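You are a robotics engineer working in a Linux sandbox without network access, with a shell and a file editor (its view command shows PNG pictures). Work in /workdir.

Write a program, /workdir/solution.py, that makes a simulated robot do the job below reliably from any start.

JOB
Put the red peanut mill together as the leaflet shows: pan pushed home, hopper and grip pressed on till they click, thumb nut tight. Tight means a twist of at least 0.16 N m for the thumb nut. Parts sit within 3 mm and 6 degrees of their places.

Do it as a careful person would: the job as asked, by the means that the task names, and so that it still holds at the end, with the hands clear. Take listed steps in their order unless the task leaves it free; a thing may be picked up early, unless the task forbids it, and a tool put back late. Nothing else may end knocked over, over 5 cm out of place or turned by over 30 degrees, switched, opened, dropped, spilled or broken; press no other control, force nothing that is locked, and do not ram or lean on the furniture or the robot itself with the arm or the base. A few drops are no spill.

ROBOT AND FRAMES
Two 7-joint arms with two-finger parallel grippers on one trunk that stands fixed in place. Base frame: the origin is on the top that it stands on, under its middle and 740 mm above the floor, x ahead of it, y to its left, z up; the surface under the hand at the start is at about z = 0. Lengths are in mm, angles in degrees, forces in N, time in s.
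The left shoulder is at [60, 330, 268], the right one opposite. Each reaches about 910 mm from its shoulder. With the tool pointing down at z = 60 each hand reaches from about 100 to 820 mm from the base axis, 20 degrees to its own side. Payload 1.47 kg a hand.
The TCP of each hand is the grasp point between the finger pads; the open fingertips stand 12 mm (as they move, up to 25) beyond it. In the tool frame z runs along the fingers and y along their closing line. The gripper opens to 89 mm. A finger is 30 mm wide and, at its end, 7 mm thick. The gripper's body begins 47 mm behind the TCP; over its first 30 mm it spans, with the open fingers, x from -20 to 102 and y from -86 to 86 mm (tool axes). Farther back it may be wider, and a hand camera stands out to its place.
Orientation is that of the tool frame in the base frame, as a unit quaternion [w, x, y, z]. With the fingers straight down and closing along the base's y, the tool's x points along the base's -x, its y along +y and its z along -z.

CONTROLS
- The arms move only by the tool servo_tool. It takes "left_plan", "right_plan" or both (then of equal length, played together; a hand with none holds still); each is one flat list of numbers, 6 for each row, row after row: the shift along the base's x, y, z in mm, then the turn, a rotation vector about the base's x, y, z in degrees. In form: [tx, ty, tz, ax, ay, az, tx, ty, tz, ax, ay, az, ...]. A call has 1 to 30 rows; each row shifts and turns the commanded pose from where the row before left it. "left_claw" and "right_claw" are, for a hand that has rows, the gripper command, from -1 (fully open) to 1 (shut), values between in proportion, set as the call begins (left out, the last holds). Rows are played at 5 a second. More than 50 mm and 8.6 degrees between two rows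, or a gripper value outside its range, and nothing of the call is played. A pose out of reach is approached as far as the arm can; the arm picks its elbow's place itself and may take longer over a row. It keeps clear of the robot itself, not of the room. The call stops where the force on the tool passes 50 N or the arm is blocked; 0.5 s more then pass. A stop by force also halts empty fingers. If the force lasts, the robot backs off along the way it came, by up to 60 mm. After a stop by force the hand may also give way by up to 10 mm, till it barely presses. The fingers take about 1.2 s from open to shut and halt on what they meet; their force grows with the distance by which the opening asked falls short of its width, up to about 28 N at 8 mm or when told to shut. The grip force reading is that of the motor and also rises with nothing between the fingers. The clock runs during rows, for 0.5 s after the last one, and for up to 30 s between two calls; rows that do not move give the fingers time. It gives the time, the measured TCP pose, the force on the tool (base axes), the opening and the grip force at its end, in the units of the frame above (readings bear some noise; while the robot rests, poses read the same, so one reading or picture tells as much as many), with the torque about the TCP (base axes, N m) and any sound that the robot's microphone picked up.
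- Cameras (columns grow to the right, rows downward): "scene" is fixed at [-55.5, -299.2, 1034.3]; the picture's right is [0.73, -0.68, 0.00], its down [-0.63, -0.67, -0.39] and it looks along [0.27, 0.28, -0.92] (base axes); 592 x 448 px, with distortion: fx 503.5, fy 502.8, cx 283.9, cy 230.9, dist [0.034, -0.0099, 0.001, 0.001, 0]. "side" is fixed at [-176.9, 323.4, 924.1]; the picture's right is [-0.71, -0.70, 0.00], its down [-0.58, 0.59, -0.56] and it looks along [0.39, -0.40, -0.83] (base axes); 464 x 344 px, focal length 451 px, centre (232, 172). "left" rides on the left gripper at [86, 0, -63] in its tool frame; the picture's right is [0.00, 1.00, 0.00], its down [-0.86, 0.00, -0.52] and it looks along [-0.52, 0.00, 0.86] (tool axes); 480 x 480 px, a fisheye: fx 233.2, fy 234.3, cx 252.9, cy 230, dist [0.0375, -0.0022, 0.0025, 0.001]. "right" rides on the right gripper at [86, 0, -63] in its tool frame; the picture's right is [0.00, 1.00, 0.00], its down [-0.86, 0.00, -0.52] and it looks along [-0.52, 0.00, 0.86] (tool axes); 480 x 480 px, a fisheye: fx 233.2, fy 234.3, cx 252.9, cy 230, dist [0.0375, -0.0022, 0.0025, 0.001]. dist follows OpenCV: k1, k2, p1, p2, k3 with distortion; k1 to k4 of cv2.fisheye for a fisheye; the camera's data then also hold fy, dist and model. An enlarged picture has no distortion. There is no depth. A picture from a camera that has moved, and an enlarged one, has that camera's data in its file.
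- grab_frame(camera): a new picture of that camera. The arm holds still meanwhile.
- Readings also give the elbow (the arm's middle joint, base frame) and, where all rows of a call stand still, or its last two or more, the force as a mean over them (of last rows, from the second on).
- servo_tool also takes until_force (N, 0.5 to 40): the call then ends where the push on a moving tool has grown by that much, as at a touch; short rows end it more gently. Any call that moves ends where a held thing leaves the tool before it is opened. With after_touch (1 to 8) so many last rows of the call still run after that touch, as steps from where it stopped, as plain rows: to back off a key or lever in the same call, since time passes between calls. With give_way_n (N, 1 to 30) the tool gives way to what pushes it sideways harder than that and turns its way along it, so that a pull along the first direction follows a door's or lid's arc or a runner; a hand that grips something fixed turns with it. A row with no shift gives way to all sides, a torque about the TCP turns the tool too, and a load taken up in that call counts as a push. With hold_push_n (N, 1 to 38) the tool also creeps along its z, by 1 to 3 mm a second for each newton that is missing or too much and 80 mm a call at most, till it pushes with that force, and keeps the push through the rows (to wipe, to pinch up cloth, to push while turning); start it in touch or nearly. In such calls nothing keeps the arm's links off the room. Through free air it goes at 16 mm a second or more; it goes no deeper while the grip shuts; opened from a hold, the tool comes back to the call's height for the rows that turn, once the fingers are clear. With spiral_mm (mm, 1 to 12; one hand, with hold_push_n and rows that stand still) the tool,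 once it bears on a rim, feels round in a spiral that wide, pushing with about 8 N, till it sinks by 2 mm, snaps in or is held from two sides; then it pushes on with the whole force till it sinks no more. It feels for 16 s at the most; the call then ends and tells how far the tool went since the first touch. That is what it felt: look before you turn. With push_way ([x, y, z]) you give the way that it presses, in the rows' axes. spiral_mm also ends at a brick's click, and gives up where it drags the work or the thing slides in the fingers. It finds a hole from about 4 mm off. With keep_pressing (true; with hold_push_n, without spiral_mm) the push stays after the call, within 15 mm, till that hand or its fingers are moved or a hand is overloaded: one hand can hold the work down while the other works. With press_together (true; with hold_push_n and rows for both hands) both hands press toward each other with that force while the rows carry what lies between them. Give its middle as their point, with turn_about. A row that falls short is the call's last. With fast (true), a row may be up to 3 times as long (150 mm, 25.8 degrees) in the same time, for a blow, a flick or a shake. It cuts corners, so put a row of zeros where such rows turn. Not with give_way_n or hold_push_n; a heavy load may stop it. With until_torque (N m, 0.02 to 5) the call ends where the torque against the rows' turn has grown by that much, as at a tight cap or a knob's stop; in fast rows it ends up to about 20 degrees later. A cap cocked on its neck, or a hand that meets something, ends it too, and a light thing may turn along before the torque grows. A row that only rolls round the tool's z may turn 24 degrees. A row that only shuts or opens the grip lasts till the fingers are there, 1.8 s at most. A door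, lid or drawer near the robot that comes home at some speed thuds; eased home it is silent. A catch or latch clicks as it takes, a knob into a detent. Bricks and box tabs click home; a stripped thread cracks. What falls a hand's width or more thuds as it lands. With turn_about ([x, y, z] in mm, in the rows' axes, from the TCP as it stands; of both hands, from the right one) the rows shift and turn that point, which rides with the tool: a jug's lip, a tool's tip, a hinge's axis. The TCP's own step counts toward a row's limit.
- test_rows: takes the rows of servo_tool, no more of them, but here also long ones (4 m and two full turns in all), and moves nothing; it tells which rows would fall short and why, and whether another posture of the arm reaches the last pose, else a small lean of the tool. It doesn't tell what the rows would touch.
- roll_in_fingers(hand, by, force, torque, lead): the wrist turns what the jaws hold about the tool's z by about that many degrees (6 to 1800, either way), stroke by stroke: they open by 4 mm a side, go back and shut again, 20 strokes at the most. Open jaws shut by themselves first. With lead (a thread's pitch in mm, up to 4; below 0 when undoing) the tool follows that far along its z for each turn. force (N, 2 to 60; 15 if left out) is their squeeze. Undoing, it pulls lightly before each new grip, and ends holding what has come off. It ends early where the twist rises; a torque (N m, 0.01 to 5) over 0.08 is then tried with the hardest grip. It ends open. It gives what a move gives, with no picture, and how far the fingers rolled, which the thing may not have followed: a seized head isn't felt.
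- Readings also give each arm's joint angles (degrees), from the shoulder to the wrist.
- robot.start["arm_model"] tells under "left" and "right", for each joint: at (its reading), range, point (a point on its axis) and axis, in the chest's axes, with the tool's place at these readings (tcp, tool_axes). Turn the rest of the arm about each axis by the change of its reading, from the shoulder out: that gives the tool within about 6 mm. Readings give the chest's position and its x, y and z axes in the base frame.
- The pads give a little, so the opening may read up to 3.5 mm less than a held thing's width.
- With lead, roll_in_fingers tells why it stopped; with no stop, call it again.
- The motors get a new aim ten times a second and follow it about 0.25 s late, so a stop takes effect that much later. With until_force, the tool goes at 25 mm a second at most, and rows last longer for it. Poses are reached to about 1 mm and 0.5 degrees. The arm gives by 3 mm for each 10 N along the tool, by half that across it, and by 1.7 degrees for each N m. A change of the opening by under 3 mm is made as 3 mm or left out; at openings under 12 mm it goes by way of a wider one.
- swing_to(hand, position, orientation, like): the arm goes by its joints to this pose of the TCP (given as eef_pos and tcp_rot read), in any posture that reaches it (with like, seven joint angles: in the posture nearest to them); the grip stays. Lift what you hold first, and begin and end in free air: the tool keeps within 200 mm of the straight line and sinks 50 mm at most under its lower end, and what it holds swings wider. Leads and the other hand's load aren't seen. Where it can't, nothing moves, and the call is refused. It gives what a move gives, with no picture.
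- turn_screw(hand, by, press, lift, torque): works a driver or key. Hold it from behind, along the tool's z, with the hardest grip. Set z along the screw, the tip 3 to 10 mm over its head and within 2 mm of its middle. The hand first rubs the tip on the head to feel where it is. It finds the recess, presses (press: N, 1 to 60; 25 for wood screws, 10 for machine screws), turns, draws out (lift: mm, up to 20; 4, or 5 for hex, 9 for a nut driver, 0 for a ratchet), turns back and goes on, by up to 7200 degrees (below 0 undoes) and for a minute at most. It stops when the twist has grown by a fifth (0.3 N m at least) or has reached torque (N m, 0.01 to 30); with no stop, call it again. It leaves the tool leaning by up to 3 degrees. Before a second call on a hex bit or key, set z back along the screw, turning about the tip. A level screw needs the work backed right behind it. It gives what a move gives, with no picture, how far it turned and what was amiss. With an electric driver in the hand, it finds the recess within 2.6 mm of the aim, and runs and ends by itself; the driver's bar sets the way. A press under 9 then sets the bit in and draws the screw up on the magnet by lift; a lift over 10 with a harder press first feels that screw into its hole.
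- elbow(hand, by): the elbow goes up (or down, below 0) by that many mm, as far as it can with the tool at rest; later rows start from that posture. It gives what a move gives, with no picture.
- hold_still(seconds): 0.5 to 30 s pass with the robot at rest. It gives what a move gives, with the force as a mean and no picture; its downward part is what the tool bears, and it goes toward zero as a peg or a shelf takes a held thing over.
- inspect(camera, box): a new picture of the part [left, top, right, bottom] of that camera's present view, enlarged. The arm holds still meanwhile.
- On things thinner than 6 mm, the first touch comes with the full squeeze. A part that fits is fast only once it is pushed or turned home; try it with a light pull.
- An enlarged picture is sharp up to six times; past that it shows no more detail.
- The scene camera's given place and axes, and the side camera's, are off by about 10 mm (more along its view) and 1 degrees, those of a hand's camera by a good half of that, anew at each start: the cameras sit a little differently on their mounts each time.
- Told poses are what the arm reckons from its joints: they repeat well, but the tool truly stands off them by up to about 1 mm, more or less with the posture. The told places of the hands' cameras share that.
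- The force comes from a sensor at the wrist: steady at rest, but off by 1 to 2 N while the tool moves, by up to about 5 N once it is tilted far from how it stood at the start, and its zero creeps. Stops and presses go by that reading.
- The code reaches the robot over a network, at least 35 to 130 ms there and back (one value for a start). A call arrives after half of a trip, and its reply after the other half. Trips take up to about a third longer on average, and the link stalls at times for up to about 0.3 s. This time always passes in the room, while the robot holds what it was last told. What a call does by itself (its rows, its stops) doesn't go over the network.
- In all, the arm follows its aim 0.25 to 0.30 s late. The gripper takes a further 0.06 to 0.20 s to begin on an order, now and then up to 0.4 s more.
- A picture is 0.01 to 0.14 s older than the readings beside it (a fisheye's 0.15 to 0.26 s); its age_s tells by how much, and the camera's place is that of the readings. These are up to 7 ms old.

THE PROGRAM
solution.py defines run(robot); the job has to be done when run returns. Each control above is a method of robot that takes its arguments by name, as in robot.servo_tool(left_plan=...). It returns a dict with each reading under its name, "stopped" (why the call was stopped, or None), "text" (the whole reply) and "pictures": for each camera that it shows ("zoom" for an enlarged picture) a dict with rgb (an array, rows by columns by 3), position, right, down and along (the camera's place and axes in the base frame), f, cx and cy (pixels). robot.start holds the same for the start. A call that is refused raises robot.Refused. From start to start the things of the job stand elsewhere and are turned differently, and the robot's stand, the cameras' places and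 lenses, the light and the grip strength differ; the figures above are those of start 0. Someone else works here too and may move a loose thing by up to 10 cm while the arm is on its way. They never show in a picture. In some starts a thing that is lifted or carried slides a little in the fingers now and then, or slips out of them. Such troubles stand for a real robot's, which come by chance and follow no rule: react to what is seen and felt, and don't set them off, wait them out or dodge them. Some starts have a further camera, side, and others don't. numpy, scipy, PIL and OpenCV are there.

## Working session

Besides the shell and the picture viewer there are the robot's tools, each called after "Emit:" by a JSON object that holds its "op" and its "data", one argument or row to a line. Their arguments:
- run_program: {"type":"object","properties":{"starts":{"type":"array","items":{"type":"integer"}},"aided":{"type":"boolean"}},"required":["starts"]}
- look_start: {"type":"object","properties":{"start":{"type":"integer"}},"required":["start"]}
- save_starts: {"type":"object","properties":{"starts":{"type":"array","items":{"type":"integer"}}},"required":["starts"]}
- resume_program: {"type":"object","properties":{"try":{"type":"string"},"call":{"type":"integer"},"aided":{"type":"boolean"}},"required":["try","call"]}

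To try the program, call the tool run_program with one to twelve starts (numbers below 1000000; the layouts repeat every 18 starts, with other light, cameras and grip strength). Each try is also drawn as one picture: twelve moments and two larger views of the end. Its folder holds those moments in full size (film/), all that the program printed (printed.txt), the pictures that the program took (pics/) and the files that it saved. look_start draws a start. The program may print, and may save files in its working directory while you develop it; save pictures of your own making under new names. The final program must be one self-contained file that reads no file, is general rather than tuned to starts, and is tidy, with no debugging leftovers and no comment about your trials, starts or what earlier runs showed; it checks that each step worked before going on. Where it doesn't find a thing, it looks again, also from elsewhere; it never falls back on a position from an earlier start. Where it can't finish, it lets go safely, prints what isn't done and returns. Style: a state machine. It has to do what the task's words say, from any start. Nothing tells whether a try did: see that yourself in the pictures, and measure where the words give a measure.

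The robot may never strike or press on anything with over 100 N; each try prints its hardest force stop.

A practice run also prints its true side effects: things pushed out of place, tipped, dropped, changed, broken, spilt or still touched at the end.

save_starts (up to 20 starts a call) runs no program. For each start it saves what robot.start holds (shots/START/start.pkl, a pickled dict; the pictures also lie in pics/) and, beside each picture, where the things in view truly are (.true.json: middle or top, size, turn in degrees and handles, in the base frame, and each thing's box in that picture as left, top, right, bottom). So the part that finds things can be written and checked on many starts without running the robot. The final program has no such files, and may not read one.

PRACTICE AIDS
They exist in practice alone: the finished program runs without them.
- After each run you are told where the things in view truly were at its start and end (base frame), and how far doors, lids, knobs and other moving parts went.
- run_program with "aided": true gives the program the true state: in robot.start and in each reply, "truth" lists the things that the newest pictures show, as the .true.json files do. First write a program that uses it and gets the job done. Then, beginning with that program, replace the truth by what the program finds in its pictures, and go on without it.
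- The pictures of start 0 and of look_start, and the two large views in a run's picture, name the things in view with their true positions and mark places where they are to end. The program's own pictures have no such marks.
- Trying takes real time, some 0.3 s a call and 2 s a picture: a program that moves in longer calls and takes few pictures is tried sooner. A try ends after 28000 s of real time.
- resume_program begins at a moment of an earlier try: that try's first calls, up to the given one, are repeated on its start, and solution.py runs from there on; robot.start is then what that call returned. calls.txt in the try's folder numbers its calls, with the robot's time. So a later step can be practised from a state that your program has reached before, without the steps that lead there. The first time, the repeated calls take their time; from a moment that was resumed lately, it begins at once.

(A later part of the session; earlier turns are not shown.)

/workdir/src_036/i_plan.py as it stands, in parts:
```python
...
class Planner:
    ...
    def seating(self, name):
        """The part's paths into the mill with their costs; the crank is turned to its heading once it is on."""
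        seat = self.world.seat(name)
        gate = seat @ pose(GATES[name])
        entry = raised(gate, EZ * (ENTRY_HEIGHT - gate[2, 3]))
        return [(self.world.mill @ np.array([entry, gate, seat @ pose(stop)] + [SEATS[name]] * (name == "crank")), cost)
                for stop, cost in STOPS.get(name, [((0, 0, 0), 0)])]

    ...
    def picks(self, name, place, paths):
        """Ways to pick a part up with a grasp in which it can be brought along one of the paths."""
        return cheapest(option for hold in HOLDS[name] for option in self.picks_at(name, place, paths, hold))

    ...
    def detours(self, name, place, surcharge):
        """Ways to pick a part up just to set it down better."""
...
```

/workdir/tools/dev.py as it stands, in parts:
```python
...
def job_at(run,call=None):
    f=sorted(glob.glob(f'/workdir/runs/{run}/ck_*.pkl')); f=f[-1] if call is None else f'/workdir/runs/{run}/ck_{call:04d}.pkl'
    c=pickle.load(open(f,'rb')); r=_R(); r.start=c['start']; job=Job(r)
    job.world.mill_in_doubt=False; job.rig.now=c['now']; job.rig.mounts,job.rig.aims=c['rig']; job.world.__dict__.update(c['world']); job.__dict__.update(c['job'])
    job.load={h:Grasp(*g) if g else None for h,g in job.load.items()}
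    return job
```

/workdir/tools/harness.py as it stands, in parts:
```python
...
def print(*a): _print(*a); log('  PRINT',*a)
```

```bash
cd /workdir; cat src/h_scout.py src/g2_locate.py; cat tools/dev.py; cat tools/mk.sh
```

```text
# ---------------------------------------------------------------- moving and looking

# The middles of the overviews on the left hand's side, and of those farther out where a part may roll.
PATCHES = ((400, 110), (140, 110), (150, 370), (400, 370))
OUTSKIRTS = ((560, 400), (330, 520))


class Scout:
    """Moves the arms through free air and looks at things."""

    def __init__(self, rig, world):
        self.rig, self.world = rig, world
        self.load = dict.fromkeys(HANDS)

    def balls(self, hand):
        balls = gripper_balls(self.rig.opening(hand))
        if self.load[hand]:
            name, grasp, _ = self.load[hand]
            balls = np.vstack([balls, carried(inv(grasp), body_balls(BODIES[name]))[0]])
        return balls

    def arm_balls(self, hand):
        return whole_arm(self.rig.arms[hand], self.rig.joints(hand))[0]

    def travel(self, hand, posture):
        """Swings to a posture; tells whether there was a way."""
        router = Router(self.rig.arms[hand], self.world.hazards(), self.balls(hand), self.arm_balls(other(hand)))
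        refused = []
        while len(refused) < 3 and (route := router.route(self.rig.joints(hand), posture, refused)):
            taken = len(list(itertools.takewhile(lambda stop: self.rig.swing(hand, stop), route)))
            if taken >= len(route) - 1:
                return taken == len(route)
            refused.append(route[taken])
        return False

    def aim(self, hand, point, distances, slants, dislike=None, shun=None):
        """Points the camera at a point; slant is the line of sight's angle from the vertical.

        dislike gives a cost for each camera place; shun are spheres that the arm has to leave room for.
        """
        arm, mount, things = self.rig.arms[hand], self.rig.mounts[hand], self.world.hazards()
        sight = unit(mount[:3, :3] @ (0, -0.3, 1))
        tools = np.array([pose(point) @ tool_down((0, 0, 0), yaw, slant - angle(sight, EZ)) @
                          pose(-mount[:3, 3] - distance * sight)
                          for yaw in range(0, 360, 20) for slant in slants for distance in distances])
        tools = tools[room_among(things, carried(tools, self.balls(hand))) > 20]
        if not len(tools):
            return False
        costs, postures = reach(arm, tools[:, None], things)
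        others = self.arm_balls(other(hand))
        others = others if shun is None else np.vstack([others, shun])
        costs[room_between(whole_arm(arm, postures), others) < 25] = np.inf
        eyes = (tools @ mount)[:, :3, 3]
        line = point + np.linspace(0.25, 1, 16)[:, None] * (eyes - point)[:, None]
        line = np.concatenate([line, np.full((*line.shape[:2], 1), 6.0)], 2)
        screens = [(body, at) for body, at in things if body is not PARTS_LAYER]
        costs += 3 * (room_among(screens, line) < 0) + 3 * (room_between(line, others) < -10)
        costs += np.abs(postures - self.rig.joints(hand)).max(1) / 400 + (dislike(eyes) if dislike else 0)
        return any(self.travel(hand, postures[i]) for i in np.argsort(costs)[:5] if np.isfinite(costs[i]))

    def retire(self, hand):
        """Takes an arm out to its own side."""
        return self.aim(hand, np.array([330, 400 * side(hand), 0.0]), [380, 440], (0, 12))

    def make_room(self, hand):
        """Takes the other arm aside, if need be after this one has got out of its way."""
        return self.retire(other(hand)) or (self.retire(hand) and self.retire(other(hand)))

    def lookout(self, point):
        """The hand that is to look at a point; the other arm goes aside if it is near."""
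        hand = HANDS[int(point[1] < 0)]
        hand = other(hand) if self.load[hand] else hand
        if np.linalg.norm((self.arm_balls(other(hand))[7:, :2] - point[:2]), axis=1).min() < 280:
            self.make_room(hand)
        return hand

    def overview(self, hand, x, y):
        """A view of a patch of the table with the tool's pose, if the hand can get there."""
        point = np.array([x, y, 0.0])
        if not self.aim(hand, point, [400], (-8, 0, 8, 16), lambda eyes: np.hypot(*(eyes - point)[:, :2].T) / 150):
            return []
        return [(hand, self.rig.tool(hand), self.rig.look(hand, point, 220))]

    def sweep(self, patches=PATCHES):
        """Overviews of the bench."""
        for hand in HANDS + HANDS[:1]:
            if abs(self.rig.tool(hand)[1, 3]) < 300:
                self.retire(hand)
        shots = []
        for hand in HANDS:
            shots += [shot for x, y in patches for shot in self.overview(hand, x, y * side(hand))]
        return shots

    def views_round(self, point):
        """Overviews of the surroundings of a point."""
        hand = self.lookout(point)
        return [view for aside in (-60, 60) for _, _, view in self.overview(hand, point[0], point[1] + aside)]

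    def calibrate(self, hand):
        """Finds out how the camera truly sits on the hand, from the mill as seen from several sides."""
        sightings = []
        for bearing, slant in ((0, 45), (-70, 40), (70, 40), (180, 8)):
            point = apply(self.world.mill, (0, -15, 60))
            wanted = turn(EZ, bearing + 90 * side(hand))[:2, 0]
            if self.aim(hand, point, [270, 320], [slant], lambda eyes: -8 * unit((eyes - point)[:, :2]) @ wanted):
                view = self.rig.look(hand, point, 115)
                fit = Fit(self.world.assembly(), self.world.mill, [view], (9, 9, 9, 0.8, 0.8, 2))
                if fit.score > 0.3:
                    sightings.append((self.rig.tool(hand), fit))
        self.retire(hand)
        if len(sightings) < 3:
            raise Trouble(f"the {hand} camera didn't see the mill from enough sides")
        mount, mill, miss = solve_mount(sightings, self.rig.mounts[hand], self.world.mill)
        if miss > 1.5:
            raise Trouble(f"the {hand} camera's views of the mill don't agree")
        self.rig.mounts[hand], self.world.mill = mount, mill

    def close_views(self, point, radius, front=(0, 0, 0)):
        """Two views of a point from different sides, and from its front if it has one."""
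        views, hand = [], self.lookout(point)

        def dislike(eyes):
            lines = unit((eyes - point) * (1, 1, 0))
            alike = sum(6 * np.abs(lines[:, :2] @ unit((view.eye - point)[:2]) + 0.3) for view in views)
            return alike + (eyes - point)[:, 2] / 60 + 8 * np.maximum(0, 0.3 - lines @ front)

        for _ in range(2):
            if self.aim(hand, point, [215, 260, 310], [22, 35], dislike):
                views.append(self.rig.look(hand, point, radius))
        return views

    def examine(self, name, guess, again=True):
        """Notes where a loose part lies if a close look finds it near the guess; tells whether it did."""
        self.world.loose.pop(name, None)
        body, point, things = BODIES[name], apply(guess, BODIES[name].centre), self.world.things(name)
        views = self.close_views(point, body.radius + 25)
        heights = body.lowest(guess) // 8 * 8 + np.array([-8, 0, 8, 16])
        chart = Chart(views, heights[heights >= 0], around(point, 90))
        guesses = [guess] + [fit.pose for fit in find_part(name, chart, self.world, 1, True)]
        fit = best_fit(body, guesses, views, (2, 2, 2, 7, 7, 4), things)
        for _ in range(3 if fit.score > 0.15 else 0):
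            tilted = [fit.pose @ turn(axis, 16, body.centre) for axis in (EX, -EX, EY, -EY)]
            rival = best_fit(body, tilted + lookalikes(name, fit.pose), views, (2, 2, 2, 6, 6, 4), things)
            if not rival.beats(fit, 0.015):
                break
            fit = rival
        if fit.score > 0.35 and np.linalg.norm(apply(fit.pose, body.centre) - point) > 22:
            return again and self.examine(name, fit.pose, False)
        clear = fit.score > (0.4 if len(fit.scores) > 1 else 0.5) and min(fit.scores) > 0.3 and fit.weakest > 0.2
        if clear and not shows_through(body, fit.pose, views, self.world.mounted(name)):
            same_way_up = name != "hopper" or fit.pose[:3, 2] @ guess[:3, 2] > -0.3
            self.world.loose[name] = fit.pose if same_way_up else fit.pose @ turned_over(name)
        return name in self.world.loose

    def locate(self, name, chart, count=4, tumbled=True):
        """Looks closely at the places where the chart seems to show the part; tells whether it was at one."""
        visited = []
        for fit in find_part(name, chart, self.world, count, tumbled):
            point = apply(fit.pose, BODIES[name].centre)
            if len(visited) < count and all(np.linalg.norm(point - each) > 20 for each in visited):
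                visited.append(point)
                if self.examine(name, fit.pose):
                    return True
        return False


def level(T, height):
    """The pose set upright at a height."""
    return pose((*T[:2, 3], height)) @ turn(EZ, heading(T[:3, 0]))


def shows_red(view):
    red, green, blue = view.rgb.transpose(2, 0, 1)
    return np.mean((red > 1.7 * green + 8) & (blue > 0.7 * green)) > 0.005


def find_furniture(views, others):
    """The poses of the board and of the leaflet behind it."""
    chart = Chart(views, [0])
    matches = chart.search(BODIES["board"], UPRIGHT, np.arange(-102, -78, 0.5), 3)
    board = best_fit(BODIES["board"], [at for _, at in matches], views, (4, 4, 0, 0, 0, 0.7), others, play=2)

    def behind(poses):
        gaps = np.array([apply(inv(board.pose) @ at, [(0, -210, 0), (0, 210, 0)])[:, 1].min() for at in poses]) - 140
        return (gaps > 12) & (gaps < 150)

    lower_edge = Body([block(-1, 1, -210, 210, 0, 2)], 4.0)
    matches = chart.search(lower_edge, UPRIGHT, np.arange(-8, 8.1, 0.5), 3, behind)
    guesses = [at @ shift(y=y) @ turn(EX, 90) for _, at in matches for y in (-20, 0, 20)]
    leaflet = best_fit(BODIES["leaflet"], guesses, views, (2, 7, 0, 0, 0, 0.5), others, play=2)
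    if min(board.score, leaflet.score) < 0.3:
        raise Trouble("the board or the leaflet wasn't made out")
    return board.pose, leaflet.pose


# How a part is likely to lie, and how else it may come to rest: the axis and the angle of its tilt,
# and the step of its turns about the vertical. The parts that are easiest to tell come first.
RESTS = {"pan": [(EY, 0, 5)], "hopper": [(EY, 0, 360)], "cover": [(EY, 0, 360)], "crank": [(EY, 0, 5)],
         "burr": [(EY, 0, 15)], "auger": [(EY, 0, 360), (EY, 90, 8)], "nut": [(EY, 0, 360), (EY, 45, 30)],
         "grip": [(EY, 83, 15)]}
TUMBLES = {"pan": [(EY, 180, 5), (EY, 90, 5), (EY, -90, 5)], "hopper": [(EY, 90, 8)],
           "cover": [(EY, 180, 360), (EY, 90, 10)], "crank": [(EY, 190, 5), (EX, 90, 5), (EX, -90, 5)],
           "burr": [(EY, 180, 15), (EX, 90, 10)], "auger": [], "nut": [(EY, 180, 360), (EY, 90, 15)],
           "grip": [(EY, 0, 360)]}

# The middle of each part's plainest outline: turned over about it, the part looks much the same.
CORES = {"pan": (0, 37.5, 18), "burr": (0, 0, 12), "auger": (0, 0, 41), "hopper": (0, 0, 28), "cover": (0, 0, 12.5),
         "crank": (37.5, 0, 5), "nut": (0, 0, 9.5), "grip": (0, 0, 19)}


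def turned_over(name):
    return turn(EX, 180, CORES[name])


def lookalikes(name, place):
    """The poses that a part's pose may have been mistaken for; nothing shows which end of the hopper is which."""
    turns = [(EX, 180)] * (name != "hopper") + [(EY, 180), (EZ, 180)] * (name in ("pan", "crank"))
    turns += [(EZ, spin) for spin in range(30, 180, 30) if name == "burr"]
    return [place @ turn(axis, degrees, CORES[name]) for axis, degrees in turns]


def find_part(name, chart, world, count, tumbled):
    """Fits of a part, the best first, at places that nothing else takes up."""
    body, things, fits = BODIES[name], world.things(name), []
    core = body_balls(body) * (1, 1, 1, 0)
    core = core[body.distance(core[:, :3]) < 0.5]
    solids = [(each, at) for each, at in things if each not in FLOOR]

    def free(poses):
        middles = (poses @ np.r_[body.centre, 1])[:, :3]
        taken = [np.all(np.abs(apply(inv(at), middles) - each.centre) < each.high - each.centre, 1)
                 for each, at in world.strewn(name)]
        return (room_among(solids, carried(poses, core)) > -1.5) & ~np.any(taken, 0)

    for axis, tilt, step in RESTS[name] + TUMBLES[name] * tumbled:
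        for score, guess in chart.search(body, turn(axis, tilt), range(0, 360, step), count, free):
            clear = best_views(chart.views, apply(guess, body.centre), solids)
            fit = Fit([(body, UPRIGHT)], guess, clear, (2.5, 2.5, 3, 9, 9, 4), things)
            fits.append((score * (fit.score - 0.2) * np.sqrt(fit.points / len(fit.scores)), fit))
    return [fit for _, fit in sorted(fits, key=lambda pair: -pair[0]) if fit.score > 0.15 and fit.weakest > 0.06]
import glob,pickle,time,sys,json,inspect,os
SRC=sorted(glob.glob('/workdir/src/*.py'))
for _f in SRC: exec(compile(open(_f).read(),_f,'exec'))
np.set_printoptions(precision=2,suppress=True,linewidth=170)
def told(p):
    u,_,v=np.linalg.svd(np.c_[p['right'],p['down'],p['along']]); return pose(p['position'],u@v)
def old_view(f,he=None):
    p=pickle.load(open(f,'rb')); C=told(p)
    x=np.load(f"/workdir/runs/004_start0/he_{p['cam'][0]}.npy") if he is None else he
    v=View(p,C@twist(np.r_[x[:3],x[3:]/300])); v.p=p; return v
def draw(view,pieces,T,others=(),size=480,off=None,im=None,col=(0,255,0),gain=1.3):
    s=size/view.rgb.shape[1]
    if im is None: im=cv2.resize((255*(view.rgb[:,:,::-1]/255.)**(1/gain)).astype(np.uint8),None,fx=s,fy=s,interpolation=cv2.INTER_CUBIC)
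    rows=visible_edges(pieces,T,view,others)
    if len(rows):
      for u,v in (view.project(rows[:,:3])+.5)*s-.5: cv2.circle(im,(int(u*16),int(v*16)),12,col,-1,cv2.LINE_AA,4)
    return im
def tile(ims,cols,out='/workdir/view/a.png'):
    H=max(i.shape[0] for i in ims);W=max(i.shape[1] for i in ims)
    ims=[np.pad(i,((0,H-i.shape[0]),(0,W-i.shape[1]),(0,0))) for i in ims]
    while len(ims)%cols: ims.append(np.zeros_like(ims[0]))
    cv2.imwrite(out,np.vstack([np.hstack(ims[i:i+cols]) for i in range(0,len(ims),cols)]))
def label(im,t,y=14): cv2.putText(im,t,(3,y),0,0.45,(0,0,0),3);cv2.putText(im,t,(3,y),0,0.45,(0,255,255),1); return im
def load_view(f):
    t=pickle.load(open(f,'rb')); return View({'rgb':t[0],'f':t[2][0],'fy':t[2][1],'cx':t[3][0],'cy':t[3][1]},t[1])
I4=np.eye(4)
NAMES={'peanut mill':'mill','catch pan':'pan','ring burr':'burr','auger':'auger','hopper cover':'cover','crank':'crank','hopper':'hopper','thumb nut':'nut','crank grip':'grip','mill leaflet':'leaflet','mill board':'board'}
def truth(s):
    return {NAMES[t['name']]:t for f in glob.glob(f'/workdir/shots/{s}/pics/000_*.true.json') for t in json.load(open(f))['things'] if t['name'] in NAMES}
def survey(s):
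    f=sorted(glob.glob(f'/workdir/runs/*_start{s}/survey.pkl'))[-1]; d=pickle.load(open(f,'rb'))
    d['views']=[View({'rgb':rgb,'f':fo[0],'fy':fo[1],'cx':m[0],'cy':m[1]},T@d['mounts'][h],gripper_screens(T,88.8)) for h,T,rgb,fo,m in d['shots']]
    return d
ORDER=['pan','burr','auger','hopper','cover','crank','nut','grip']
def world_of(s):
    w=World(); w.mill_in_doubt=False; tr=truth(s); w.mill,w.board,w.leaflet,w.loose=pickle.load(open(f'/workdir/shots/{s}/world.pkl','rb'))
    for n,T in w.loose.items():
        b=BODIES[n]
        if tr[n]['tilt']==0: T=level(T,0)
        T=T.copy(); T[:3,3]+=np.array(tr[n]['centre'])-apply(T,b.centre); w.loose[n]=T
    st=pickle.load(open(f'/workdir/shots/{s}/start.pkl','rb')); chest = pose(st["chest position"], np.array(st["chest axes"]).T)
    return w,{h:Arm(st['arm_model'][h],chest) for h in HANDS}
def describe(G):
    z=G[:3,2]; y=G[:3,1]; yaw=heading(np.cross(y,EZ)); f=turn(EZ,yaw)[:3,0]
    return f"yaw {yaw:4.0f} lean {np.degrees(np.arctan2(z@f,-z[2])):4.0f} at {np.round(G[:3,3])}"
TN={id(b):n for n,b in BODIES.items()}; TN.update({id(TABLE):'table',id(STAND):'stand',id(FOOT):'foot',id(BACK_WALL):'wall',id(CLUTTER):'clutter'})
def worst(things,poses,balls):
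    poses=list(poses); r=[(min(room_among([t],carried(p,balls))[0] for p in poses),TN.get(id(t[0]),'?')) for t in things]; r.sort(); return f'{r[0][1]} {r[0][0]:.1f}'
def explain(arms,o,things,opening):
    arm=arms[o.hand]; q=[o.posture]
    for T in o.way[1:]: q.append(arm.solve(T[None],q[-1],12)[0][0])
    q=np.array(q); b=whole_arm(arm,q); r=sorted((room_among([t],b[:,3:11]).min(),TN.get(id(t[0]),'?')) for t in things)[0]
    return f"pads {worst(things,stations(o.way[None]),pad_balls(opening))}; shell {worst(things,stations(o.way[None]),shell_balls(opening))}; strain {arm.strain(q).max():.1f} links {r[1]} {r[0]:.0f} self {room_between(b[:,8:],b[:,:3]).min()+10:.0f} q {q[-1].round().astype(int).tolist()}"
class _R:
    Refused=Exception
def job_at(run,call=None):
    f=sorted(glob.glob(f'/workdir/runs/{run}/ck_*.pkl')); f=f[-1] if call is None else f'/workdir/runs/{run}/ck_{call:04d}.pkl'
    c=pickle.load(open(f,'rb')); r=_R(); r.start=c['start']; job=Job(r)
    job.world.mill_in_doubt=False; job.rig.now=c['now']; job.rig.mounts,job.rig.aims=c['rig']; job.world.__dict__.update(c['world']); job.__dict__.update(c['job'])
    job.load={h:Grasp(*g) if g else None for h,g in job.load.items()}
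    return job
#!/bin/bash
# usage: mk.sh [try call] ; STOP=part
cd /workdir; cat src/*.py tools/harness.py > solution.py
[ -n "$1" ] && sed -i "s/^RESUME=None.*/RESUME=('$1',$2)/" solution.py
[ -n "$STOP" ] && sed -i "s/^STOP_AFTER=None/STOP_AFTER='$STOP'/" solution.py
[ -n "$DROPS" ] && sed -i "s/^DROPS={}/DROPS=$DROPS/" solution.py
[ -n "$FAULTS" ] && sed -i "s/^FAULTS=set()/FAULTS=$FAULTS/" solution.py
python3 -c "import ast;ast.parse(open('solution.py').read())" && echo built
```

```bash
cd /workdir; cat src/b1_shapes.py src/b2_models.py; ls tools; tail -30 runs/038_start82/log.txt; cat runs/038_start82/printed.txt | tail; tail -5 runs/038_start82/calls.txt | cut -c1-300
```

```text
# ---------------------------------------------------------------- solid shapes

SMOOTH = np.cos(np.radians(21))


def arc(radius, start=0.0, end=360.0, centre=(0, 0), count=None):
    count = count or max(4, int(abs(end - start) / 10) + 1)
    a = np.radians(np.linspace(start, end, count, endpoint=abs(end - start) < 360))
    return np.c_[np.cos(a), np.sin(a)] * radius + centre


def rectangle(x0, x1, y0, y1):
    return np.array([(x0, y0), (x1, y0), (x1, y1), (x0, y1)], float)


def along_loop(loop, spacing):
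    """Evenly spaced points of a closed polygon, and its direction there."""
    steps = np.roll(loop, -1, 0) - loop
    ends = np.cumsum(np.linalg.norm(steps, axis=1))
    count = max(4, int(ends[-1] / spacing))
    s = (np.arange(count) + 0.5) * ends[-1] / count
    i = np.searchsorted(ends, s)
    return loop[i] + steps[i] - unit(steps[i]) * (ends[i] - s)[:, None], unit(steps[i])


def corners(loop):
    steps = unit(np.roll(loop, -1, 0) - loop)
    return loop[np.sum(steps * np.roll(steps, 1, 0), 1) < SMOOTH]


class Outline:
    """The signed distance to a flat figure: one polygon less the others."""

    def __init__(self, loops):
        self.loops = [np.asarray(loop, float) for loop in loops]
        self.low, self.high = self.loops[0].min(0) - 12, self.loops[0].max(0) + 12
        self.cell = max(0.2, (self.high - self.low).max() / 700)
        mask = np.zeros(np.ceil((self.high - self.low) / self.cell).astype(int)[::-1] + 1, np.uint8)
        for i, loop in enumerate(self.loops):
            cv2.fillPoly(mask, [np.round((loop - self.low) / self.cell * 16).astype(np.int32)], int(i == 0), shift=4)
        outside, inside = (cv2.distanceTransform(m, cv2.DIST_L2, 0) for m in (1 - mask, mask))
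        self.field = (outside - inside + mask) * self.cell

    def distance(self, uv):
        near = np.clip(uv, self.low, self.high)
        value = map_coordinates(self.field, ((near - self.low) / self.cell).T[::-1], order=1, mode="nearest")
        beyond = np.maximum(np.abs(uv - (self.low + self.high) / 2) - (self.high - self.low) / 2 + 12, 0)
        return np.where(np.any(near != uv, 1), np.maximum(value, np.hypot(*beyond.T)), value)


class Prism:
    def __init__(self, loops, bottom, top, edges=True):
        self.outline, self.bottom, self.top, self.edges = Outline(loops), bottom, top, edges
        self.box = np.r_[self.outline.low + 12, bottom], np.r_[self.outline.high - 12, top]

    def distance(self, p):
        a, b = self.outline.distance(p[:, :2]), np.maximum(self.bottom - p[:, 2], p[:, 2] - self.top)
        return np.where((a > 0) & (b > 0), np.hypot(a, b), np.maximum(a, b))

    def creases(self, spacing):
        """Rows of a point and the edge's direction."""
        heights = along_loop(np.array([(0, self.bottom), (0, self.top)], float), spacing)[0][:, 1]
        for loop in self.outline.loops:
            points, ways = along_loop(loop, spacing)
            yield from ([*p, z, *w, 0] for z in (self.bottom, self.top) for p, w in zip(points, ways))
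            yield from ([*c, z, 0, 0, 1] for c in corners(loop) for z in heights[:len(heights) // 2])

    def contours(self, eye, spacing):
        return np.zeros((0, 6))


class Lathe:
    """A counter-clockwise profile of (radius, height), spun about an upright axis."""

    def __init__(self, profile, centre=(0, 0), edges=True):
        self.profile, self.centre, self.edges = np.array(profile, float), np.array(centre, float), edges
        self.outline = Outline([np.where(self.profile == (0, np.nan), -3, self.profile)])
        radius, top = self.profile.max(0)
        self.box = np.r_[self.centre - radius, self.profile[:, 1].min()], np.r_[self.centre + radius, top]

    def distance(self, p):
        return self.outline.distance(np.c_[np.hypot(*(p[:, :2] - self.centre).T), p[:, 2]])

    def creases(self, spacing):
        for radius, z in corners(self.profile):
            if radius:
                ring = arc(1, count=max(12, int(2 * np.pi * radius / spacing)))
                yield from ([*(self.centre + radius * c), z, -c[1], c[0], 0] for c in ring)

    def contours(self, eye, spacing):
        """Where the surface turns away from the eye."""
        points, ways = along_loop(self.profile, spacing)
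        keep = (points[:, 0] > 0) & (ways[:, 1] > 0.05)
        (r, z), (nz, nr) = points[keep].T, (ways[keep] * (-1, 1)).T
        side = eye[:2] - self.centre
        cos = (nr * r - nz * (eye[2] - z)) / (nr * np.hypot(*side) + 1e-9)
        r, z, nr, nz, cos = (np.tile(v[np.abs(cos) < 1], 2) for v in (r, z, nr, nz, cos))
        a = np.arctan2(side[1], side[0]) + np.arccos(cos) * np.repeat((1, -1), len(cos) // 2)
        out = np.c_[np.cos(a), np.sin(a)]
        p = np.c_[self.centre + out * r[:, None], z]
        rows = [np.c_[p, unit(np.cross(np.c_[out * nr[:, None], nz], p - eye))]]
        steps = unit(np.roll(self.profile, -1, 0) - self.profile)
        for (r, z), below, above in zip(self.profile, np.roll(steps, 1, 0), steps):
            if r and SMOOTH <= below @ above:
                out = arc(1, count=int(2 * np.pi * r / spacing))
                p = np.c_[self.centre + out * r, np.full(len(out), z)]
                facing = [np.sum(np.c_[out * w[1], np.full(len(out), -w[0])] * (eye - p), 1) for w in (below, above)]
                rows.append(np.c_[p, -out[:, 1], out[:, 0], 0 * p[:, 2]][facing[0] * facing[1] < 0])
        return np.vstack(rows)


def block(x0, x1, y0, y1, z0, z1, edges=True):
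    return Prism([rectangle(x0, x1, y0, y1)], z0, z1, edges)


class Body:
    """A union of shapes, with the edges that it shows to a camera."""

    def __init__(self, shapes, spacing=1.5):
        self.shapes, self.spacing = shapes, spacing
        self.low = np.min([s.box[0] for s in shapes], 0)
        self.high = np.max([s.box[1] for s in shapes], 0)
        self.centre, self.radius = (self.low + self.high) / 2, np.linalg.norm(self.high - self.low) / 2
        rows = np.array([row for s in shapes if s.edges for row in s.creases(spacing)], float).reshape(-1, 6)
        a = unit(np.cross(rows[:, 3:], (0.36, 0.48, 0.8)))
        ring = arc(max(0.9, spacing / 4), 3, 363, count=32)
        around = rows[:, None, :3] + ring[:, :1] * a[:, None] + ring[:, 1:] * np.cross(rows[:, 3:], a)[:, None]
        filled = (self.distance(around.reshape(-1, 3), 2) < 0.08).reshape(-1, 32).sum(1)
        self.creases = rows[(np.abs(filled - 17) > 2) & (filled < 29)]

    def distance(self, p, limit=60.0):
        """The signed distance of points, cut off at the limit."""
        d = np.full(len(p), float(limit))
        close = np.flatnonzero(np.all((p > self.low - limit) & (p < self.high + limit), 1))
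        for shape in self.shapes if len(close) else ():
            near = close[np.all((p[close] > shape.box[0] - limit) & (p[close] < shape.box[1] + limit), 1)]
            if len(near):
                d[near] = np.minimum(d[near], shape.distance(p[near]))
        return d

    def lowest(self, at):
        return apply(at, self.creases[:, :3])[:, 2].min()

    def hides(self, points, eye, depth=0.35):
        """Whether the body lies between each point and the eye."""
        ways = unit(eye - points)
        middle = np.sum((self.centre - points) * ways, 1)
        half = np.sqrt(np.maximum(0, self.radius ** 2 + middle ** 2 - np.sum((self.centre - points) ** 2, 1)))
        first = np.maximum(middle - half, 0.6)
        last = np.minimum(middle + half, np.linalg.norm(eye - points, axis=1) - 12)
        hit = np.flatnonzero((half > 0) & (last > first))
        s = first[hit, None] + (last - first)[hit, None] * np.linspace(0, 1, 48) ** 1.5
        samples = points[hit, None] + s[..., None] * ways[hit, None]
        hidden = np.zeros(len(points), bool)
        hidden[hit] = (self.distance(samples.reshape(-1, 3), 1) < -depth).reshape(-1, 48).any(1)
        return hidden

    def edges(self, eye):
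        """Rows of a point and a direction, whether they are hidden or not."""
        return np.vstack([self.creases] + [s.contours(eye, self.spacing) for s in self.shapes if s.edges])

# ---------------------------------------------------------------- the mill, its parts and its surroundings
# A part's origin is on its underside, on its axis. The mill's front is its -y.

BOARD_TOP = 8.0
ROD_TOP = 164.5
CRANK_THROW = 75.0


def mill_body():
    plate = np.vstack([arc(14, a, a + 90, c) for a, c in
                       ((0, (48, 41)), (90, (-48, 41)), (180, (-48, -81)), (270, (48, -81)))])
    wall = np.array([(27.3, 36), (27.3, -33), (30.3, -40), (39, -40), (39, 43)])
    outlets = [arc(4.5, centre=c, count=20) for c in arc(14.5, count=4)]
    socket = np.vstack([arc(33, 10.1, 169.9, count=20), arc(26.1, 167.2, 12.8, count=20)])
    return Body([Prism([plate], 0, 10), Prism([np.vstack([wall, wall[::-1] * (-1, 1)])], 10, 54),
                 Prism([rectangle(-39, 39, -40, 43)] + outlets, 54, 62),
                 Prism([socket], 62, 74), Prism([-socket], 62, 74),
                 Lathe([(0, 62), (3, 62), (3, ROD_TOP - 1), (2, ROD_TOP), (0, ROD_TOP)])], 2.5)


def pan_body():
    outer = [(-26, 0), (26, 0), (26, 72), (23, 75), (-23, 75), (-26, 72)]
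    return Body([Prism([outer, rectangle(-23.1, 23.1, 3, 71)], 4, 36), Prism([outer], 0, 4),
                 block(-7, 7, -30, 0, 9, 35)], 2.0)


def auger_body():
    return Body([Lathe([(3.3, 0), (16.2, 0), (17.2, 1), (17.2, 4), (9.4, 24), (9.4, 81.3), (3.3, 81.3)]),
                 Lathe([(3.3, 81), (6.6, 81), (6.6, 91), (3.3, 91)], edges=False),
                 Lathe([(4, 28), (15.3, 28), (15.3, 55), (4, 55)], edges=False)])


def crank_body():
    outline = np.vstack([arc(14.5, 28.9, 331.1, count=30), arc(11, -140.5, 140.5, (CRANK_THROW, 0), count=28)])
    return Body([Prism([outline, rectangle(-6.8, 6.8, -6.8, 6.8)], 0, 10),
                 Lathe([(0, 10), (4, 10), (4, 24.8), (2.8, 26), (0, 26)], (CRANK_THROW, 0))])


BODIES = {
    "mill": mill_body(),
    "pan": pan_body(),
    "burr": Body([Lathe([(18, 0), (24.5, 0), (25.5, 1), (25.5, 22.8), (24.3, 24), (21.4, 24)]),
                  block(24, 33.6, -5, 5, 0, 11.2), block(-33.6, -24, -5, 5, 0, 11.2)]),
    "auger": auger_body(),
    "hopper": Body([Lathe([(25.9, 0), (29.5, 0), (29.5, 56), (25.9, 56)])], 2.0),
    "cover": Body([Lathe([(10, 0), (24.4, 0), (25.4, 1), (25.4, 7), (29.5, 7), (29.5, 16.5), (28, 18), (10, 18)])]),
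    "crank": crank_body(),
    "nut": Body([Lathe([(3.3, 0), (9, 0), (9, 4), (13.4, 4), (13.4, 15), (3.3, 15)])], 1.0),
    "grip": Body([Lathe([(0, 17), (4.3, 17), (4.3, 0), (12, 0), (12, 18), (14.5, 24), (14.5, 30.5), (13.6, 33.2),
                         (12, 35.2), (9.6, 36.6), (6, 38), (0, 38)])], 1.0),
    "board": Body([block(-310, 310, -140, 140, 0, BOARD_TOP)], 12.0),
    "fittings": Body([block(125, 135, 30, 80, BOARD_TOP, 16), block(175, 185, 30, 80, BOARD_TOP, 16),
                      Lathe([(0, BOARD_TOP), (2.8, BOARD_TOP), (2.8, 24), (0, 24)], (215, -70))]),
    "leaflet": Body([Prism([[(0, 0), (193, 0), (150, 263), (146, 265)]], -210, 210)], 12.0),
}

# The square at the auger's top, which takes the crank.
SQUARE = Body([block(-6.5, 6.5, -6.5, 6.5, 81.3, 89.8), block(-5.3, 5.3, -5.3, 5.3, 89, 91)], 0.6)

# The table, the robot's stand and the feet of its arms, in the base frame.
TABLE = Body([block(-90, 900, -900, 900, -40, 0, False)])
STAND = Body([Lathe([(0, 0), (52, 0), (52, 50), (36, 76), (24, 100), (0, 100)]), block(-115, 80, -27, 27, 100, 121),
              Lathe([(0, 120), (20, 120), (24, 300), (45, 700), (0, 700)], (-14, 0))], 4.0)
FOOT = Body([Lathe([(0, 0), (64, 0), (64, 10), (50, 10), (50, 320), (0, 320)])], 4.0)

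# Where each part belongs, in the mill's frame.
SEATS = {"mill": shift(), "pan": shift(0, -39, 10), "burr": shift(z=62), "auger": shift(z=62), "hopper": shift(z=74),
         "cover": shift(z=123), "crank": shift(z=143.3), "nut": shift(z=154), "grip": shift(CRANK_THROW, 0, 154)}


# ---------------------------------------------------------------- the gripper, in the tool's frame

FULL_OPENING = 88.8
FINGER = Body([block(-15.5, 15.5, 0.3, 7.5, -38, 0.3, False), block(-12, 12, 6, 13, -50, -7, False),
               block(-15, 15, 3, 45, -85, -38, False)])
PALM = Body([block(-26, 33, -56, 56, -150, -44, False)])


def fingertip(opening):
    """How far the fingertips stand beyond the TCP."""
    return float(np.sqrt(54.7 ** 2 - (opening / 2 - 9.4) ** 2) - 30)


def gripper_screens(tool, opening):
    finger = shift(0, opening / 2, fingertip(opening))
    return [(FINGER, tool @ finger), (FINGER, tool @ turn(EZ, 180) @ finger), (PALM, tool)]

ba.py
base.py
dev.py
exp.py
exp2.py
exp3.py
exp_self.py
h_lookup.py
harness.py
harness0.py
mk.sh
mont.py
ortho.py
sheet.py
show.py
t1.py
t2.py
t3.py
t4.py
t5.py
t_chain.py
t_find.py
t_find2.py
t_plan.py
tri.py
   begin right cost 11.8 w31 yaw -15 lean 45 at [-20.1   5.4  44.8] q [-36, -35, -22, 164, 17, 88, -125]
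   confirm 297 auger [0.45] w0.32 n166 [ 1.2  1.2 -0. ] [-0.  -0.2 -0.3] 
   confirm 300 auger [0.48] w0.36 n165 [-0.7 -0.6  0.1] [-0. -0.  0.] 
  PRINT auger, pick: the right hand met something on its way to the auger
!! TROUBLE
301 auger recover (sim 521, real 735)
303 auger seek (sim 528, real 740)
   examine 315 auger [0.42, 0.53] w0.39 n375 [ 180.3 -355.    15.7] tilt 91 yaw 93 
315 auger pick (sim 543, real 760)
   begin right cost 14.2 w19 yaw 150 lean -105 at [-21.   12.1  69.8] q [5, -31, -11, 156, -13, 87, 102]
   confirm 319 auger [0.49] w0.33 n109 [-0.2  0.   0.1] [-0. -0. -0.] 
   confirm 322 auger [0.55] w0.46 n149 [0.2 0.3 0.4] [ 0.1  0.3 -0.1] 
   > 324 r  p [186.0, -382.8, 36.3] F [-1.4, -1.0, 0.3] w 18.8
326 auger carry (sim 568, real 793)
326 auger set_down (sim 568, real 793)
   begin right cost 8.4 to [267.8 141.4   4.2] tilt 15 q [-18, 35, 3, 101, 38, 126, -153]
   measure 333 auger [0.35, 0.52] w0.37 n253 [-12.8 -13.6  -1.7] [-9.3  8.7 -0. ] 
  PRINT auger, set_down: it has shifted in the fingers
!! TROUBLE
333 auger recover (sim 583, real 826)
333 auger carry (sim 583, real 826)
   begin right cost 3.9 to [ 0.  0. 62.] tilt 0 q [24, 11, -7, 132, 71, 108, -146]
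   measure 344 auger [0.31, 0.47] w0.33 n173 [ 0.1 -1.1 -0.7] [-1.5  1.3  0.4] [0.38/594 [ 1.  -0.3 -0.8]] [0.50/1033 [ 0.8 -0.7  0.6]]
344 auger insert (sim 598, real 856)
   measure 348 auger [0.44, 0.65] w0.51 n158 [ 0.   1.5 -1. ] [-0.3  0.4 -0.3] [0.52/568 [0.5 0.6 0.5]] [0.47/927 [0.6 0.2 0.4]]
   measure 352 auger [0.41, 0.65] w0.49 n172 [ 0.3 -0.  -0.1] [ 0.1 -0.   0.1] [0.54/550 [-0.5  0.7  0.6]] [0.48/922 [-0.1  0.   0. ]]
   ease 369 -106.4:0.4 -103.7:0.3 -102.6:0.4 -99.4:0.4 -98.1:0.3 -96.7:0.3 -94.2:0.4 -80.1:0.2 -63.9:0.2 -47.5:0.2 -31.9:0.4 -16.1:0.2 -6.2:0.1 -3.5:0.3 -2.1:0.3 -0.9:0.3/F5,4
371 auger verify (sim 630, real 918)
   verify 374 auger [0.47, 0.44] w0.41 n187 [ 0.  -0.4 -0.1] [-0. -0.  0.] [0.53/645 [0.  0.5 0.2]] [0.51/850 [0.1 0.  0.1]]
374 hopper pick (sim 631, real 922)
burr, carry: the right arm's swing was cut short: stopped (right hand): the held thing left the tool; the commanded pose is now the measured one
auger, pick: the right hand met something on its way to the auger
auger, pick: the right hand met something on its way to the auger
auger, set_down: it has shifted in the fingers
370 624.1 s servo_tool
371 629.6 s servo_tool
372 630.8 s hold_still
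373 630.9 s inspect
374 631.0 s inspect
```

```bash
cd /workdir; cat tools/harness.py; ls runs/038_start82 | head -30; cat > /tmp/m1.py <<'E'
exec(open('/workdir/tools/dev.py').read())
import resource,tracemalloc
def rss(): return resource.getrusage(resource.RUSAGE_SELF).ru_maxrss/1024
print('loaded',rss())
job=job_at('038_start82',374)
print('job',rss())
name='hopper'; place=job.world.loose[name]; print(place)
t=time.time()
o=job.planner.picks(name,place,job.planner.seating(name)); print(len(o),o[0].cost if o else None,time.time()-t,rss())
t=time.time()
o=job.planner.detours(name,place,3); print(len(o),o[0].cost if o else None,time.time()-t,rss())
E
python3 /tmp/m1.py
```

```text
# ======== dev harness ========
import pickle,time,sys,os,glob
RESUME=None   # (try, call)
STOP_AFTER=None
np.set_printoptions(precision=1,suppress=True,linewidth=200)
_T0=time.time(); LOG=[]
def log(*a): LOG.append(' '.join(map(str,a))); open('log.txt','a').write(LOG[-1]+'\n')
_TRUTH={}; _TN={'peanut mill':'mill','catch pan':'pan','ring burr':'burr','auger':'auger','hopper cover':'cover','crank':'crank','hopper':'hopper','thumb nut':'nut','crank grip':'grip'}
class Dev:
    def __init__(s,robot): s.r=robot; s.Refused=robot.Refused; s.start=robot.start; s.n=0; s.t=0
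    def __getattr__(s,name):
        def f(**k):
            try: r=getattr(s.r,name)(**k)
            except s.Refused as e: log('   REFUSED',name,str(e)[:30],k.get('hand'),np.round(k.get('like',0)).astype(int).tolist(),'from',[np.round(_DEV[0].rig.joints(h)).astype(int).tolist() for h in HANDS]); raise
            s.n+=1; s.t=r.get('time',s.t)
            tr=r.get('truth')
            for t in (tr.get('things',[]) if isinstance(tr,dict) else tr or []):
                if t['name'] in _TN: _TRUTH[_TN[t['name']]]=(t['centre'],'tilt',t['tilt'],'yaw',t['yaw'],'at',s.n)
            extra=[l for l in r['text'].split('\n') if not l.startswith(('left','right','chest','time','truth','head pan','stops so far'))]
            h=k.get('hand') or ('left' if 'left_plan' in k else 'right')
            if name=='servo_tool' and (extra or k.get(h+'_claw')==1):
                log('   >',s.n,h[0],[e.replace('the force on the tool changed by as much as was asked','touch').split(';')[0][:110] for e in extra] or '','p',r[h+'_eef_pos'],'F',r[h+'_force'],'w',r[h+'_width'])
            elif extra and name not in('grab_frame','inspect'): log('   >',s.n,name,[e[:110] for e in extra])
            if name=='swing_to':
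                d=np.abs(np.array(r[k['hand']+'_joint angles'])-k['like']).max()
                if d>12: log('   POSTURE OFF',s.n,np.round(k['like']),r[k['hand']+'_joint angles'])
            return r
        return f
_NAMES={id(b):n for n,b in BODIES.items()}; _NAMES[id(SQUARE)]='square'
_DEV=[None]; _CNT=Counter()
def overlay(tag,fit):
    pieces,views,others,guess=fit.args; ims=[]
    for v in views:
        s=420/v.rgb.shape[1]; im=cv2.resize((255*(v.rgb[:,:,::-1]/255.)**0.8).astype(np.uint8),None,fx=s,fy=s,interpolation=cv2.INTER_AREA)
        sets=[(pieces,fit.pose,others,(0,255,0))]
        if _DEV[0].world.mill is not None and tag not in('examine','confirm'): sets.append((_DEV[0].world.assembly(_DEV[0].part),_DEV[0].world.mill,[(pieces[0][0],fit.pose)],(255,255,0)))
        for p,T,o,col in sets:
            rows=visible_edges(p,T,v,o,350)
            if len(rows):
                for a,b in (v.project(rows[:,:3])+.5)*s-.5: cv2.circle(im,(int(a*16),int(b*16)),10,col,-1,cv2.LINE_AA,4)
        ims.append(cv2.resize(im,(420,420)))
    n=f"{_DEV[0].rig.robot.n:04d}_{_NAMES[id(pieces[0][0])]}_{tag}"
    if ims: cv2.imwrite(n+'.jpg',np.hstack(ims))
    pickle.dump(dict(views=[(cv2.imencode('.png',v.rgb)[1],v.camera,v.focal,v.middle,[a for b,a in v.screens]) for v in views],pose=fit.pose,guess=guess,others=[(_NAMES[id(b)],a) for b,a in others if id(b) in _NAMES]),open(n+'.pkl','wb'))
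_FITS=[]
_init=Fit.__init__
def _fit(self,pieces,guess,views,spread,others=(),*a,**k):
    _init(self,pieces,guess,views,spread,others,*a,**k); self.args=(pieces,views,list(others),guess); _FITS.append(self); del _FITS[:-40]
Fit.__init__=_fit
def _d(a,b,frame=None):
    R=np.eye(3) if frame is None else frame[:3,:3].T
    return f"{R@(a[:3,3]-b[:3,3])} {R@rotvec(a@inv(b))}"
def wrapm(cls,name,after):
    f=getattr(cls,name)
    def g(self,*a,**k):
        _FITS.clear(); r=None
        try: r=f(self,*a,**k); return r
        finally: after(self,r,*a,**k)
    g.__name__=name; setattr(cls,name,g)
def _best(body):
    fs=[f for f in _FITS if f.args[0][0][0] is body and f.args[1]]
    return max([f for f in fs if f.args[1][0] is fs[-1].args[1][0]],key=lambda f:f.evidence) if fs else None
def _anchors(): return ' '.join(f"[{f.score:.2f}/{f.points} {(apply(f.pose@inv(f.args[3]),f.pivot)-f.pivot)}]" for f in _FITS if f.args[0][0][0] is BODIES['mill'])
def _report(tag,body,self):
    f=_best(body)
    if f: log(f"   {tag} {self.rig.robot.n} {_NAMES[id(body)]} {np.round(f.scores,2).tolist()} w{f.weakest:.2f} n{f.points}",_d(f.pose,self.seat() if tag=='verify' else f.args[3],self.world.mill) if tag!='examine' else f"{apply(f.pose,body.centre)} tilt {angle(f.pose[:3,2],EZ):.0f} yaw {heading(f.pose[:3,0]):.0f}",_anchors()); overlay(tag,f)
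wrapm(Scout,'examine',lambda s,r,n,*g:(_report('examine',BODIES[n],s),_TRUTH and log('      ->',r,'truth',_TRUTH.get(n))))
wrapm(Worker,'confirm',lambda s,r,h,n,p:_report('confirm',BODIES[n],s))
wrapm(Worker,'measure',lambda s,r,*a:_report('measure',BODIES[s.part],s))
wrapm(Job,'fit_in_mill',lambda s,r,*a:_report('verify',BODIES[s.part],s))
wrapm(Job,'gauge',lambda s,r:(_report('gauge',SQUARE,s),log('   square',round(s.world.square,1))))
def _begun(s,o,*a,**k):
    if o:
        d=o.detail
        if isinstance(d,Grasp):
            G=d.pose; z=G[:3,2]; yaw=heading(np.cross(G[:3,1],EZ)); d=f"w{d.width:.0f} yaw {yaw:.0f} lean {np.degrees(np.arctan2(z@turn(EZ,yaw)[:3,0],-z[2])):.0f} at {G[:3,3]}"
        elif isinstance(d,np.ndarray): d=f"to {(inv(s.world.mill)@d[2])[:3,3]} tilt {angle(d[2][:3,2],EZ):.0f}"
        log(f"   begin {o.hand} cost {o.cost:.1f} {d} q {o.posture.round().astype(int).tolist()}")
wrapm(Worker,'begin',_begun)
_ease=Worker.ease
def _e(self,hand,goals,way,limit):
    start=goals[-1] if limit<3.5 or limit==8 else goals[min(1,len(goals)-1)]
    rig=self.rig; mv=rig.move; rec=[]; f0=rig.force(hand); R=self.world.mill[:3,:3].T
    def move(*a,**k):
        r=mv(*a,**k); d=rig.tool(hand)[:3,3]-start[:3,3]; F=rig.force(hand)-f0
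        rec.append(f"{d@way:.1f}:{np.linalg.norm(np.cross(d,way)):.1f}"+(f"/F{-F@way:.0f},{np.linalg.norm(np.cross(F,way)):.0f}" if np.linalg.norm(F)>1.5 else '')); return r
    rig.move=move
    try: return _ease(self,hand,goals,way,limit)
    finally: del rig.move; log('   ease',rig.robot.n,' '.join(rec))
Worker.ease=_e
_sm=solve_mount
def solve_mount(s,*a):
    r=_sm(s,*a); log('   mount',len(s),[round(float(f.score),2) for _,f in s],'miss',round(r[2],2)); return r
def _anch(s,r,views,point,name,place):
    fs=[f for f in _FITS if f.args[0][0][0] is BODIES['crank']]
    if fs and name!='crank': f=fs[-1]; log(f"   crank {np.round(f.scores,2).tolist()} n{f.points}",_d(f.pose,s.world.mill@SEATS['crank'],s.world.mill))
_an=Worker.anchor
def _a2(s,*a):
    try: return _an(s,*a)
    finally: _anch(s,None,*a)
Worker.anchor=_a2
wrapm(Job,'follow_mill',lambda s,r:log('   mill',s.world.mill[:3,3],round(heading(s.world.mill[:3,0]),1),[round(float(f.score),2) for f in _FITS[-3:]]))
DROPS={}
def _slip(job,phase):
    q=DROPS.get(job.part); hand=job.hand
    if not q or not job.load[hand] or q[0]!=phase and not(q[0] in('tumble','throw') and phase=='lift'): return False
    kind=q.pop(0); rig=job.rig; rng=np.random.default_rng(rig.robot.n)
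    if kind=='tumble':
        T=rig.tool(hand); a=max((-1,1),key=lambda s:-(T@turn(EY,50*s))[2,2]+rng.normal()*.3)*rng.uniform(30,65)
        rig.move(hand,T@turn(EY,a))
    if kind=='throw':
        T=rig.tool(hand); rig.move(hand,shift(z=rng.uniform(50,90))@T); d=unit((job.world.mill[:3,3]-T[:3,3])*(1,1,0))
        rig.step(hand,d*60,speed=150,**{hand+'_claw':1-2*min(88,job.load[hand].width+10)/FULL_OPENING})
    log('  ## DROP',kind,job.part,apply(job.held(hand),BODIES[job.part].centre),'tilt',round(angle(job.held(hand)[:3,2],EZ)))
    rig.jaws(hand,job.load[hand].width+10); rig.call('hold_still',seconds=1); rig.jaws(hand,0); return True
def _wrapdrop():
    pick,swing,measure,line_up=Job.pick,Rig.swing,Worker.measure,Job.line_up
    def p(self):
        r=pick(self)
        if _slip(self,'lift'): self.check_hold(self.hand)
        return r
    def sw(self,hand,q):
        r=swing(self,hand,q); job=_DEV[0]
        if job.load[hand] and _slip(job,'swing'): raise Trouble('dropped')
        return r
    def m(self,*a):
        if a[-1]: _slip(self,'entry')
        return measure(self,*a)
    def l(self,*a):
        _slip(self,'gate'); return line_up(self,*a)
    p.__name__='pick'; Job.pick,Rig.swing,Job.measure,Job.line_up=p,sw,m,l
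_wrapdrop()
def _over(n): return (DROPS.get(n) or [0])[0]=='over'
_land=landings
def landings(name,grasps,width):
    global MOST_FALL
    if not _over(name): return _land(name,grasps,width)
    MOST_FALL=60; a,f,c=_land(name,turned_over(name)@grasps,width); MOST_FALL=9
    return a@turned_over(name),f,c-f/2.2
_picks,_fittings,_again=Planner.picks,Planner.fittings,Job.find_again
Planner.picks=lambda s,n,*a:[] if _over(n) else _picks(s,n,*a)
Planner.fittings=lambda s,h,g:[] if _over(g.name) else _fittings(s,h,g)
def _ag(s,place):
    if _over(s.part): DROPS[s.part].pop(0); log('  ## OVER',s.part); s.repeats[s.part,'set_down']-=1
    return _again(s,place)
Job.find_again=_ag
FAULTS=set()
def _fault(k):
    if k in FAULTS: FAULTS.discard(k); log('  ## FAULT',k); return True
def _wrapfault():
    pick,carry,bring,gauge,done,swivel,screw,insert=Job.pick,Job.carry,Job.bring,Job.gauge,Job.done,Job.swivel,Job.screw_down,Job.insert
    ready=set()
    def p(s):
        if (DROPS.get(s.part) or [0])[0]=='nudge': DROPS[s.part].pop(0); return s.nudge
        return pick(s)
    def c(s):
        if s.part==ORDER[int(sum(s.rig.robot.start['left_eef_pos'])*10)%8] and _fault('mill_any') or _fault('mill_'+s.part): s.world.mill=s.world.mill@shift(25,-20)@turn(EZ,10)
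        if 'practice' in FAULTS and not _over(s.part):
            o=s.planner.fittings(s.hand,s.load[s.hand])
            if o and o[0].cost<=6+3*s.repeats[s.part,'set_down']:
                log('  ## READY',s.part); s.repeats.clear(); s.setbacks.clear()
                if not DROPS.get(s.part): ready.add(s.part)
                return s.set_down
        return carry(s)
    def g(s): return (s.carry if any(s.load.values()) else s.pick) if 'practice' in FAULTS else gauge(s)
    def d(s,n): return (n in ready or n not in DROPS) if 'practice' in FAULTS else done(s,n)
    def sw(s,hand):
        swivel(s,hand)
        if _fault('crank'):
            T=s.rig.tool(hand); s.ease(hand,[turn(EZ,a,s.world.mill[:3,3])@T for a in(4,8,12,16)],-EZ,8); s.exits[hand]=[shift(z=55)@s.rig.tool(hand)]
    def sc(s,hand):
        if not _fault('nut'): return screw(s,hand)
        s.rig.call('roll_in_fingers',hand=hand,by=500,lead=1.0,torque=0.25,force=20); s.rig.aims[hand]=s.rig.tool(hand); s.exits[hand]=[shift(z=55)@s.rig.tool(hand)]; return False
    def ins(s):
        if _fault('quit_'+s.part): return s.give_up
        return insert(s)
    review=Job.review
    def rv(s): return None if 'practice' in FAULTS else review(s)
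    for n,f in dict(pick=p,carry=c,gauge=g,done=d,swivel=sw,screw_down=sc,insert=ins,review=rv).items(): f.__name__=n; setattr(Job,n,f)
_wrapfault()
_SKIP=('rig','world','planner')
def run(robot):
    dev=Dev(robot); state=None
    if RESUME:
        c=pickle.load(open(f'/workdir/runs/{RESUME[0]}/ck_{RESUME[1]:04d}.pkl','rb')); dev.start=c['start']; dev.n=RESUME[1]
    first={k:v for k,v in dev.start.items() if k!='pictures'}; first['pictures']={h:dev.start['pictures'][h] for h in HANDS}
    job=_DEV[0]=Job(dev); state=job.survey
    if RESUME:
        job.world.mill_in_doubt=False; job.rig.now=c['now']; job.rig.mounts,job.rig.aims=c['rig']; job.world.__dict__.update(c['world']); job.__dict__.update(c['job']); state=getattr(job,c['state'])
        job.load={h:Grasp(*g) if g else None for h,g in job.load.items()}
    while state:
        j={k:v for k,v in job.__dict__.items() if k not in _SKIP}; j['load']={h:tuple(g) if g else None for h,g in job.load.items()}
        if not os.path.exists(f'ck_{dev.n:04d}.pkl'): pickle.dump(dict(start=first,now={k:v for k,v in job.rig.now.items() if k!='pictures'},rig=(job.rig.mounts,job.rig.aims),world=job.world.__dict__,job=j,state=state.__name__),open(f'ck_{dev.n:04d}.pkl','wb'))
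        if state.__name__!='choose': log(f"{dev.n} {job.part} {state.__name__} (sim {dev.t:.0f}, real {time.time()-_T0:.0f})")
        before=sum(job.setbacks.values()); state=job.advance(state)
        if sum(job.setbacks.values())>before: log('!! TROUBLE')
        if STOP_AFTER and job.done(STOP_AFTER) and state.__name__=='choose': break
    log('truth',_TRUTH); log('end',dev.n,'sim',dev.t,'real',round(time.time()-_T0),dict(job.setbacks),'mill',job.world.mill[:3,3],round(heading(job.world.mill[:3,0]),1))
_print=print
def print(*a): _print(*a); log('  PRINT',*a)
0061_pan_examine.jpg
0061_pan_examine.pkl
0067_hopper_examine.jpg
0067_hopper_examine.pkl
0073_cover_examine.jpg
0073_cover_examine.pkl
0079_crank_examine.jpg
0079_crank_examine.pkl
0085_burr_examine.jpg
0085_burr_examine.pkl
0093_auger_examine.jpg
0093_auger_examine.pkl
0099_auger_examine.jpg
0099_auger_examine.pkl
0105_nut_examine.jpg
0105_nut_examine.pkl
0113_grip_examine.jpg
0113_grip_examine.pkl
0117_pan_confirm.jpg
0117_pan_confirm.pkl
0120_pan_confirm.jpg
0120_pan_confirm.pkl
0132_pan_measure.jpg
0132_pan_measure.pkl
0137_pan_measure.jpg
0137_pan_measure.pkl
0141_pan_measure.jpg
0141_pan_measure.pkl
0160_pan_verify.jpg
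0160_pan_verify.pkl
loaded 136.59375
job 137.36328125
[[  1.     0.    -0.   290.92]
 [ -0.     1.    -0.   236.75]
 [  0.     0.     1.     8.2 ]
 [  0.     0.     0.     1.  ]]
32 1.241522989212096 4.089389324188232 318.0390625
253 4.050550526933101 2.0790839195251465 328.69140625
```

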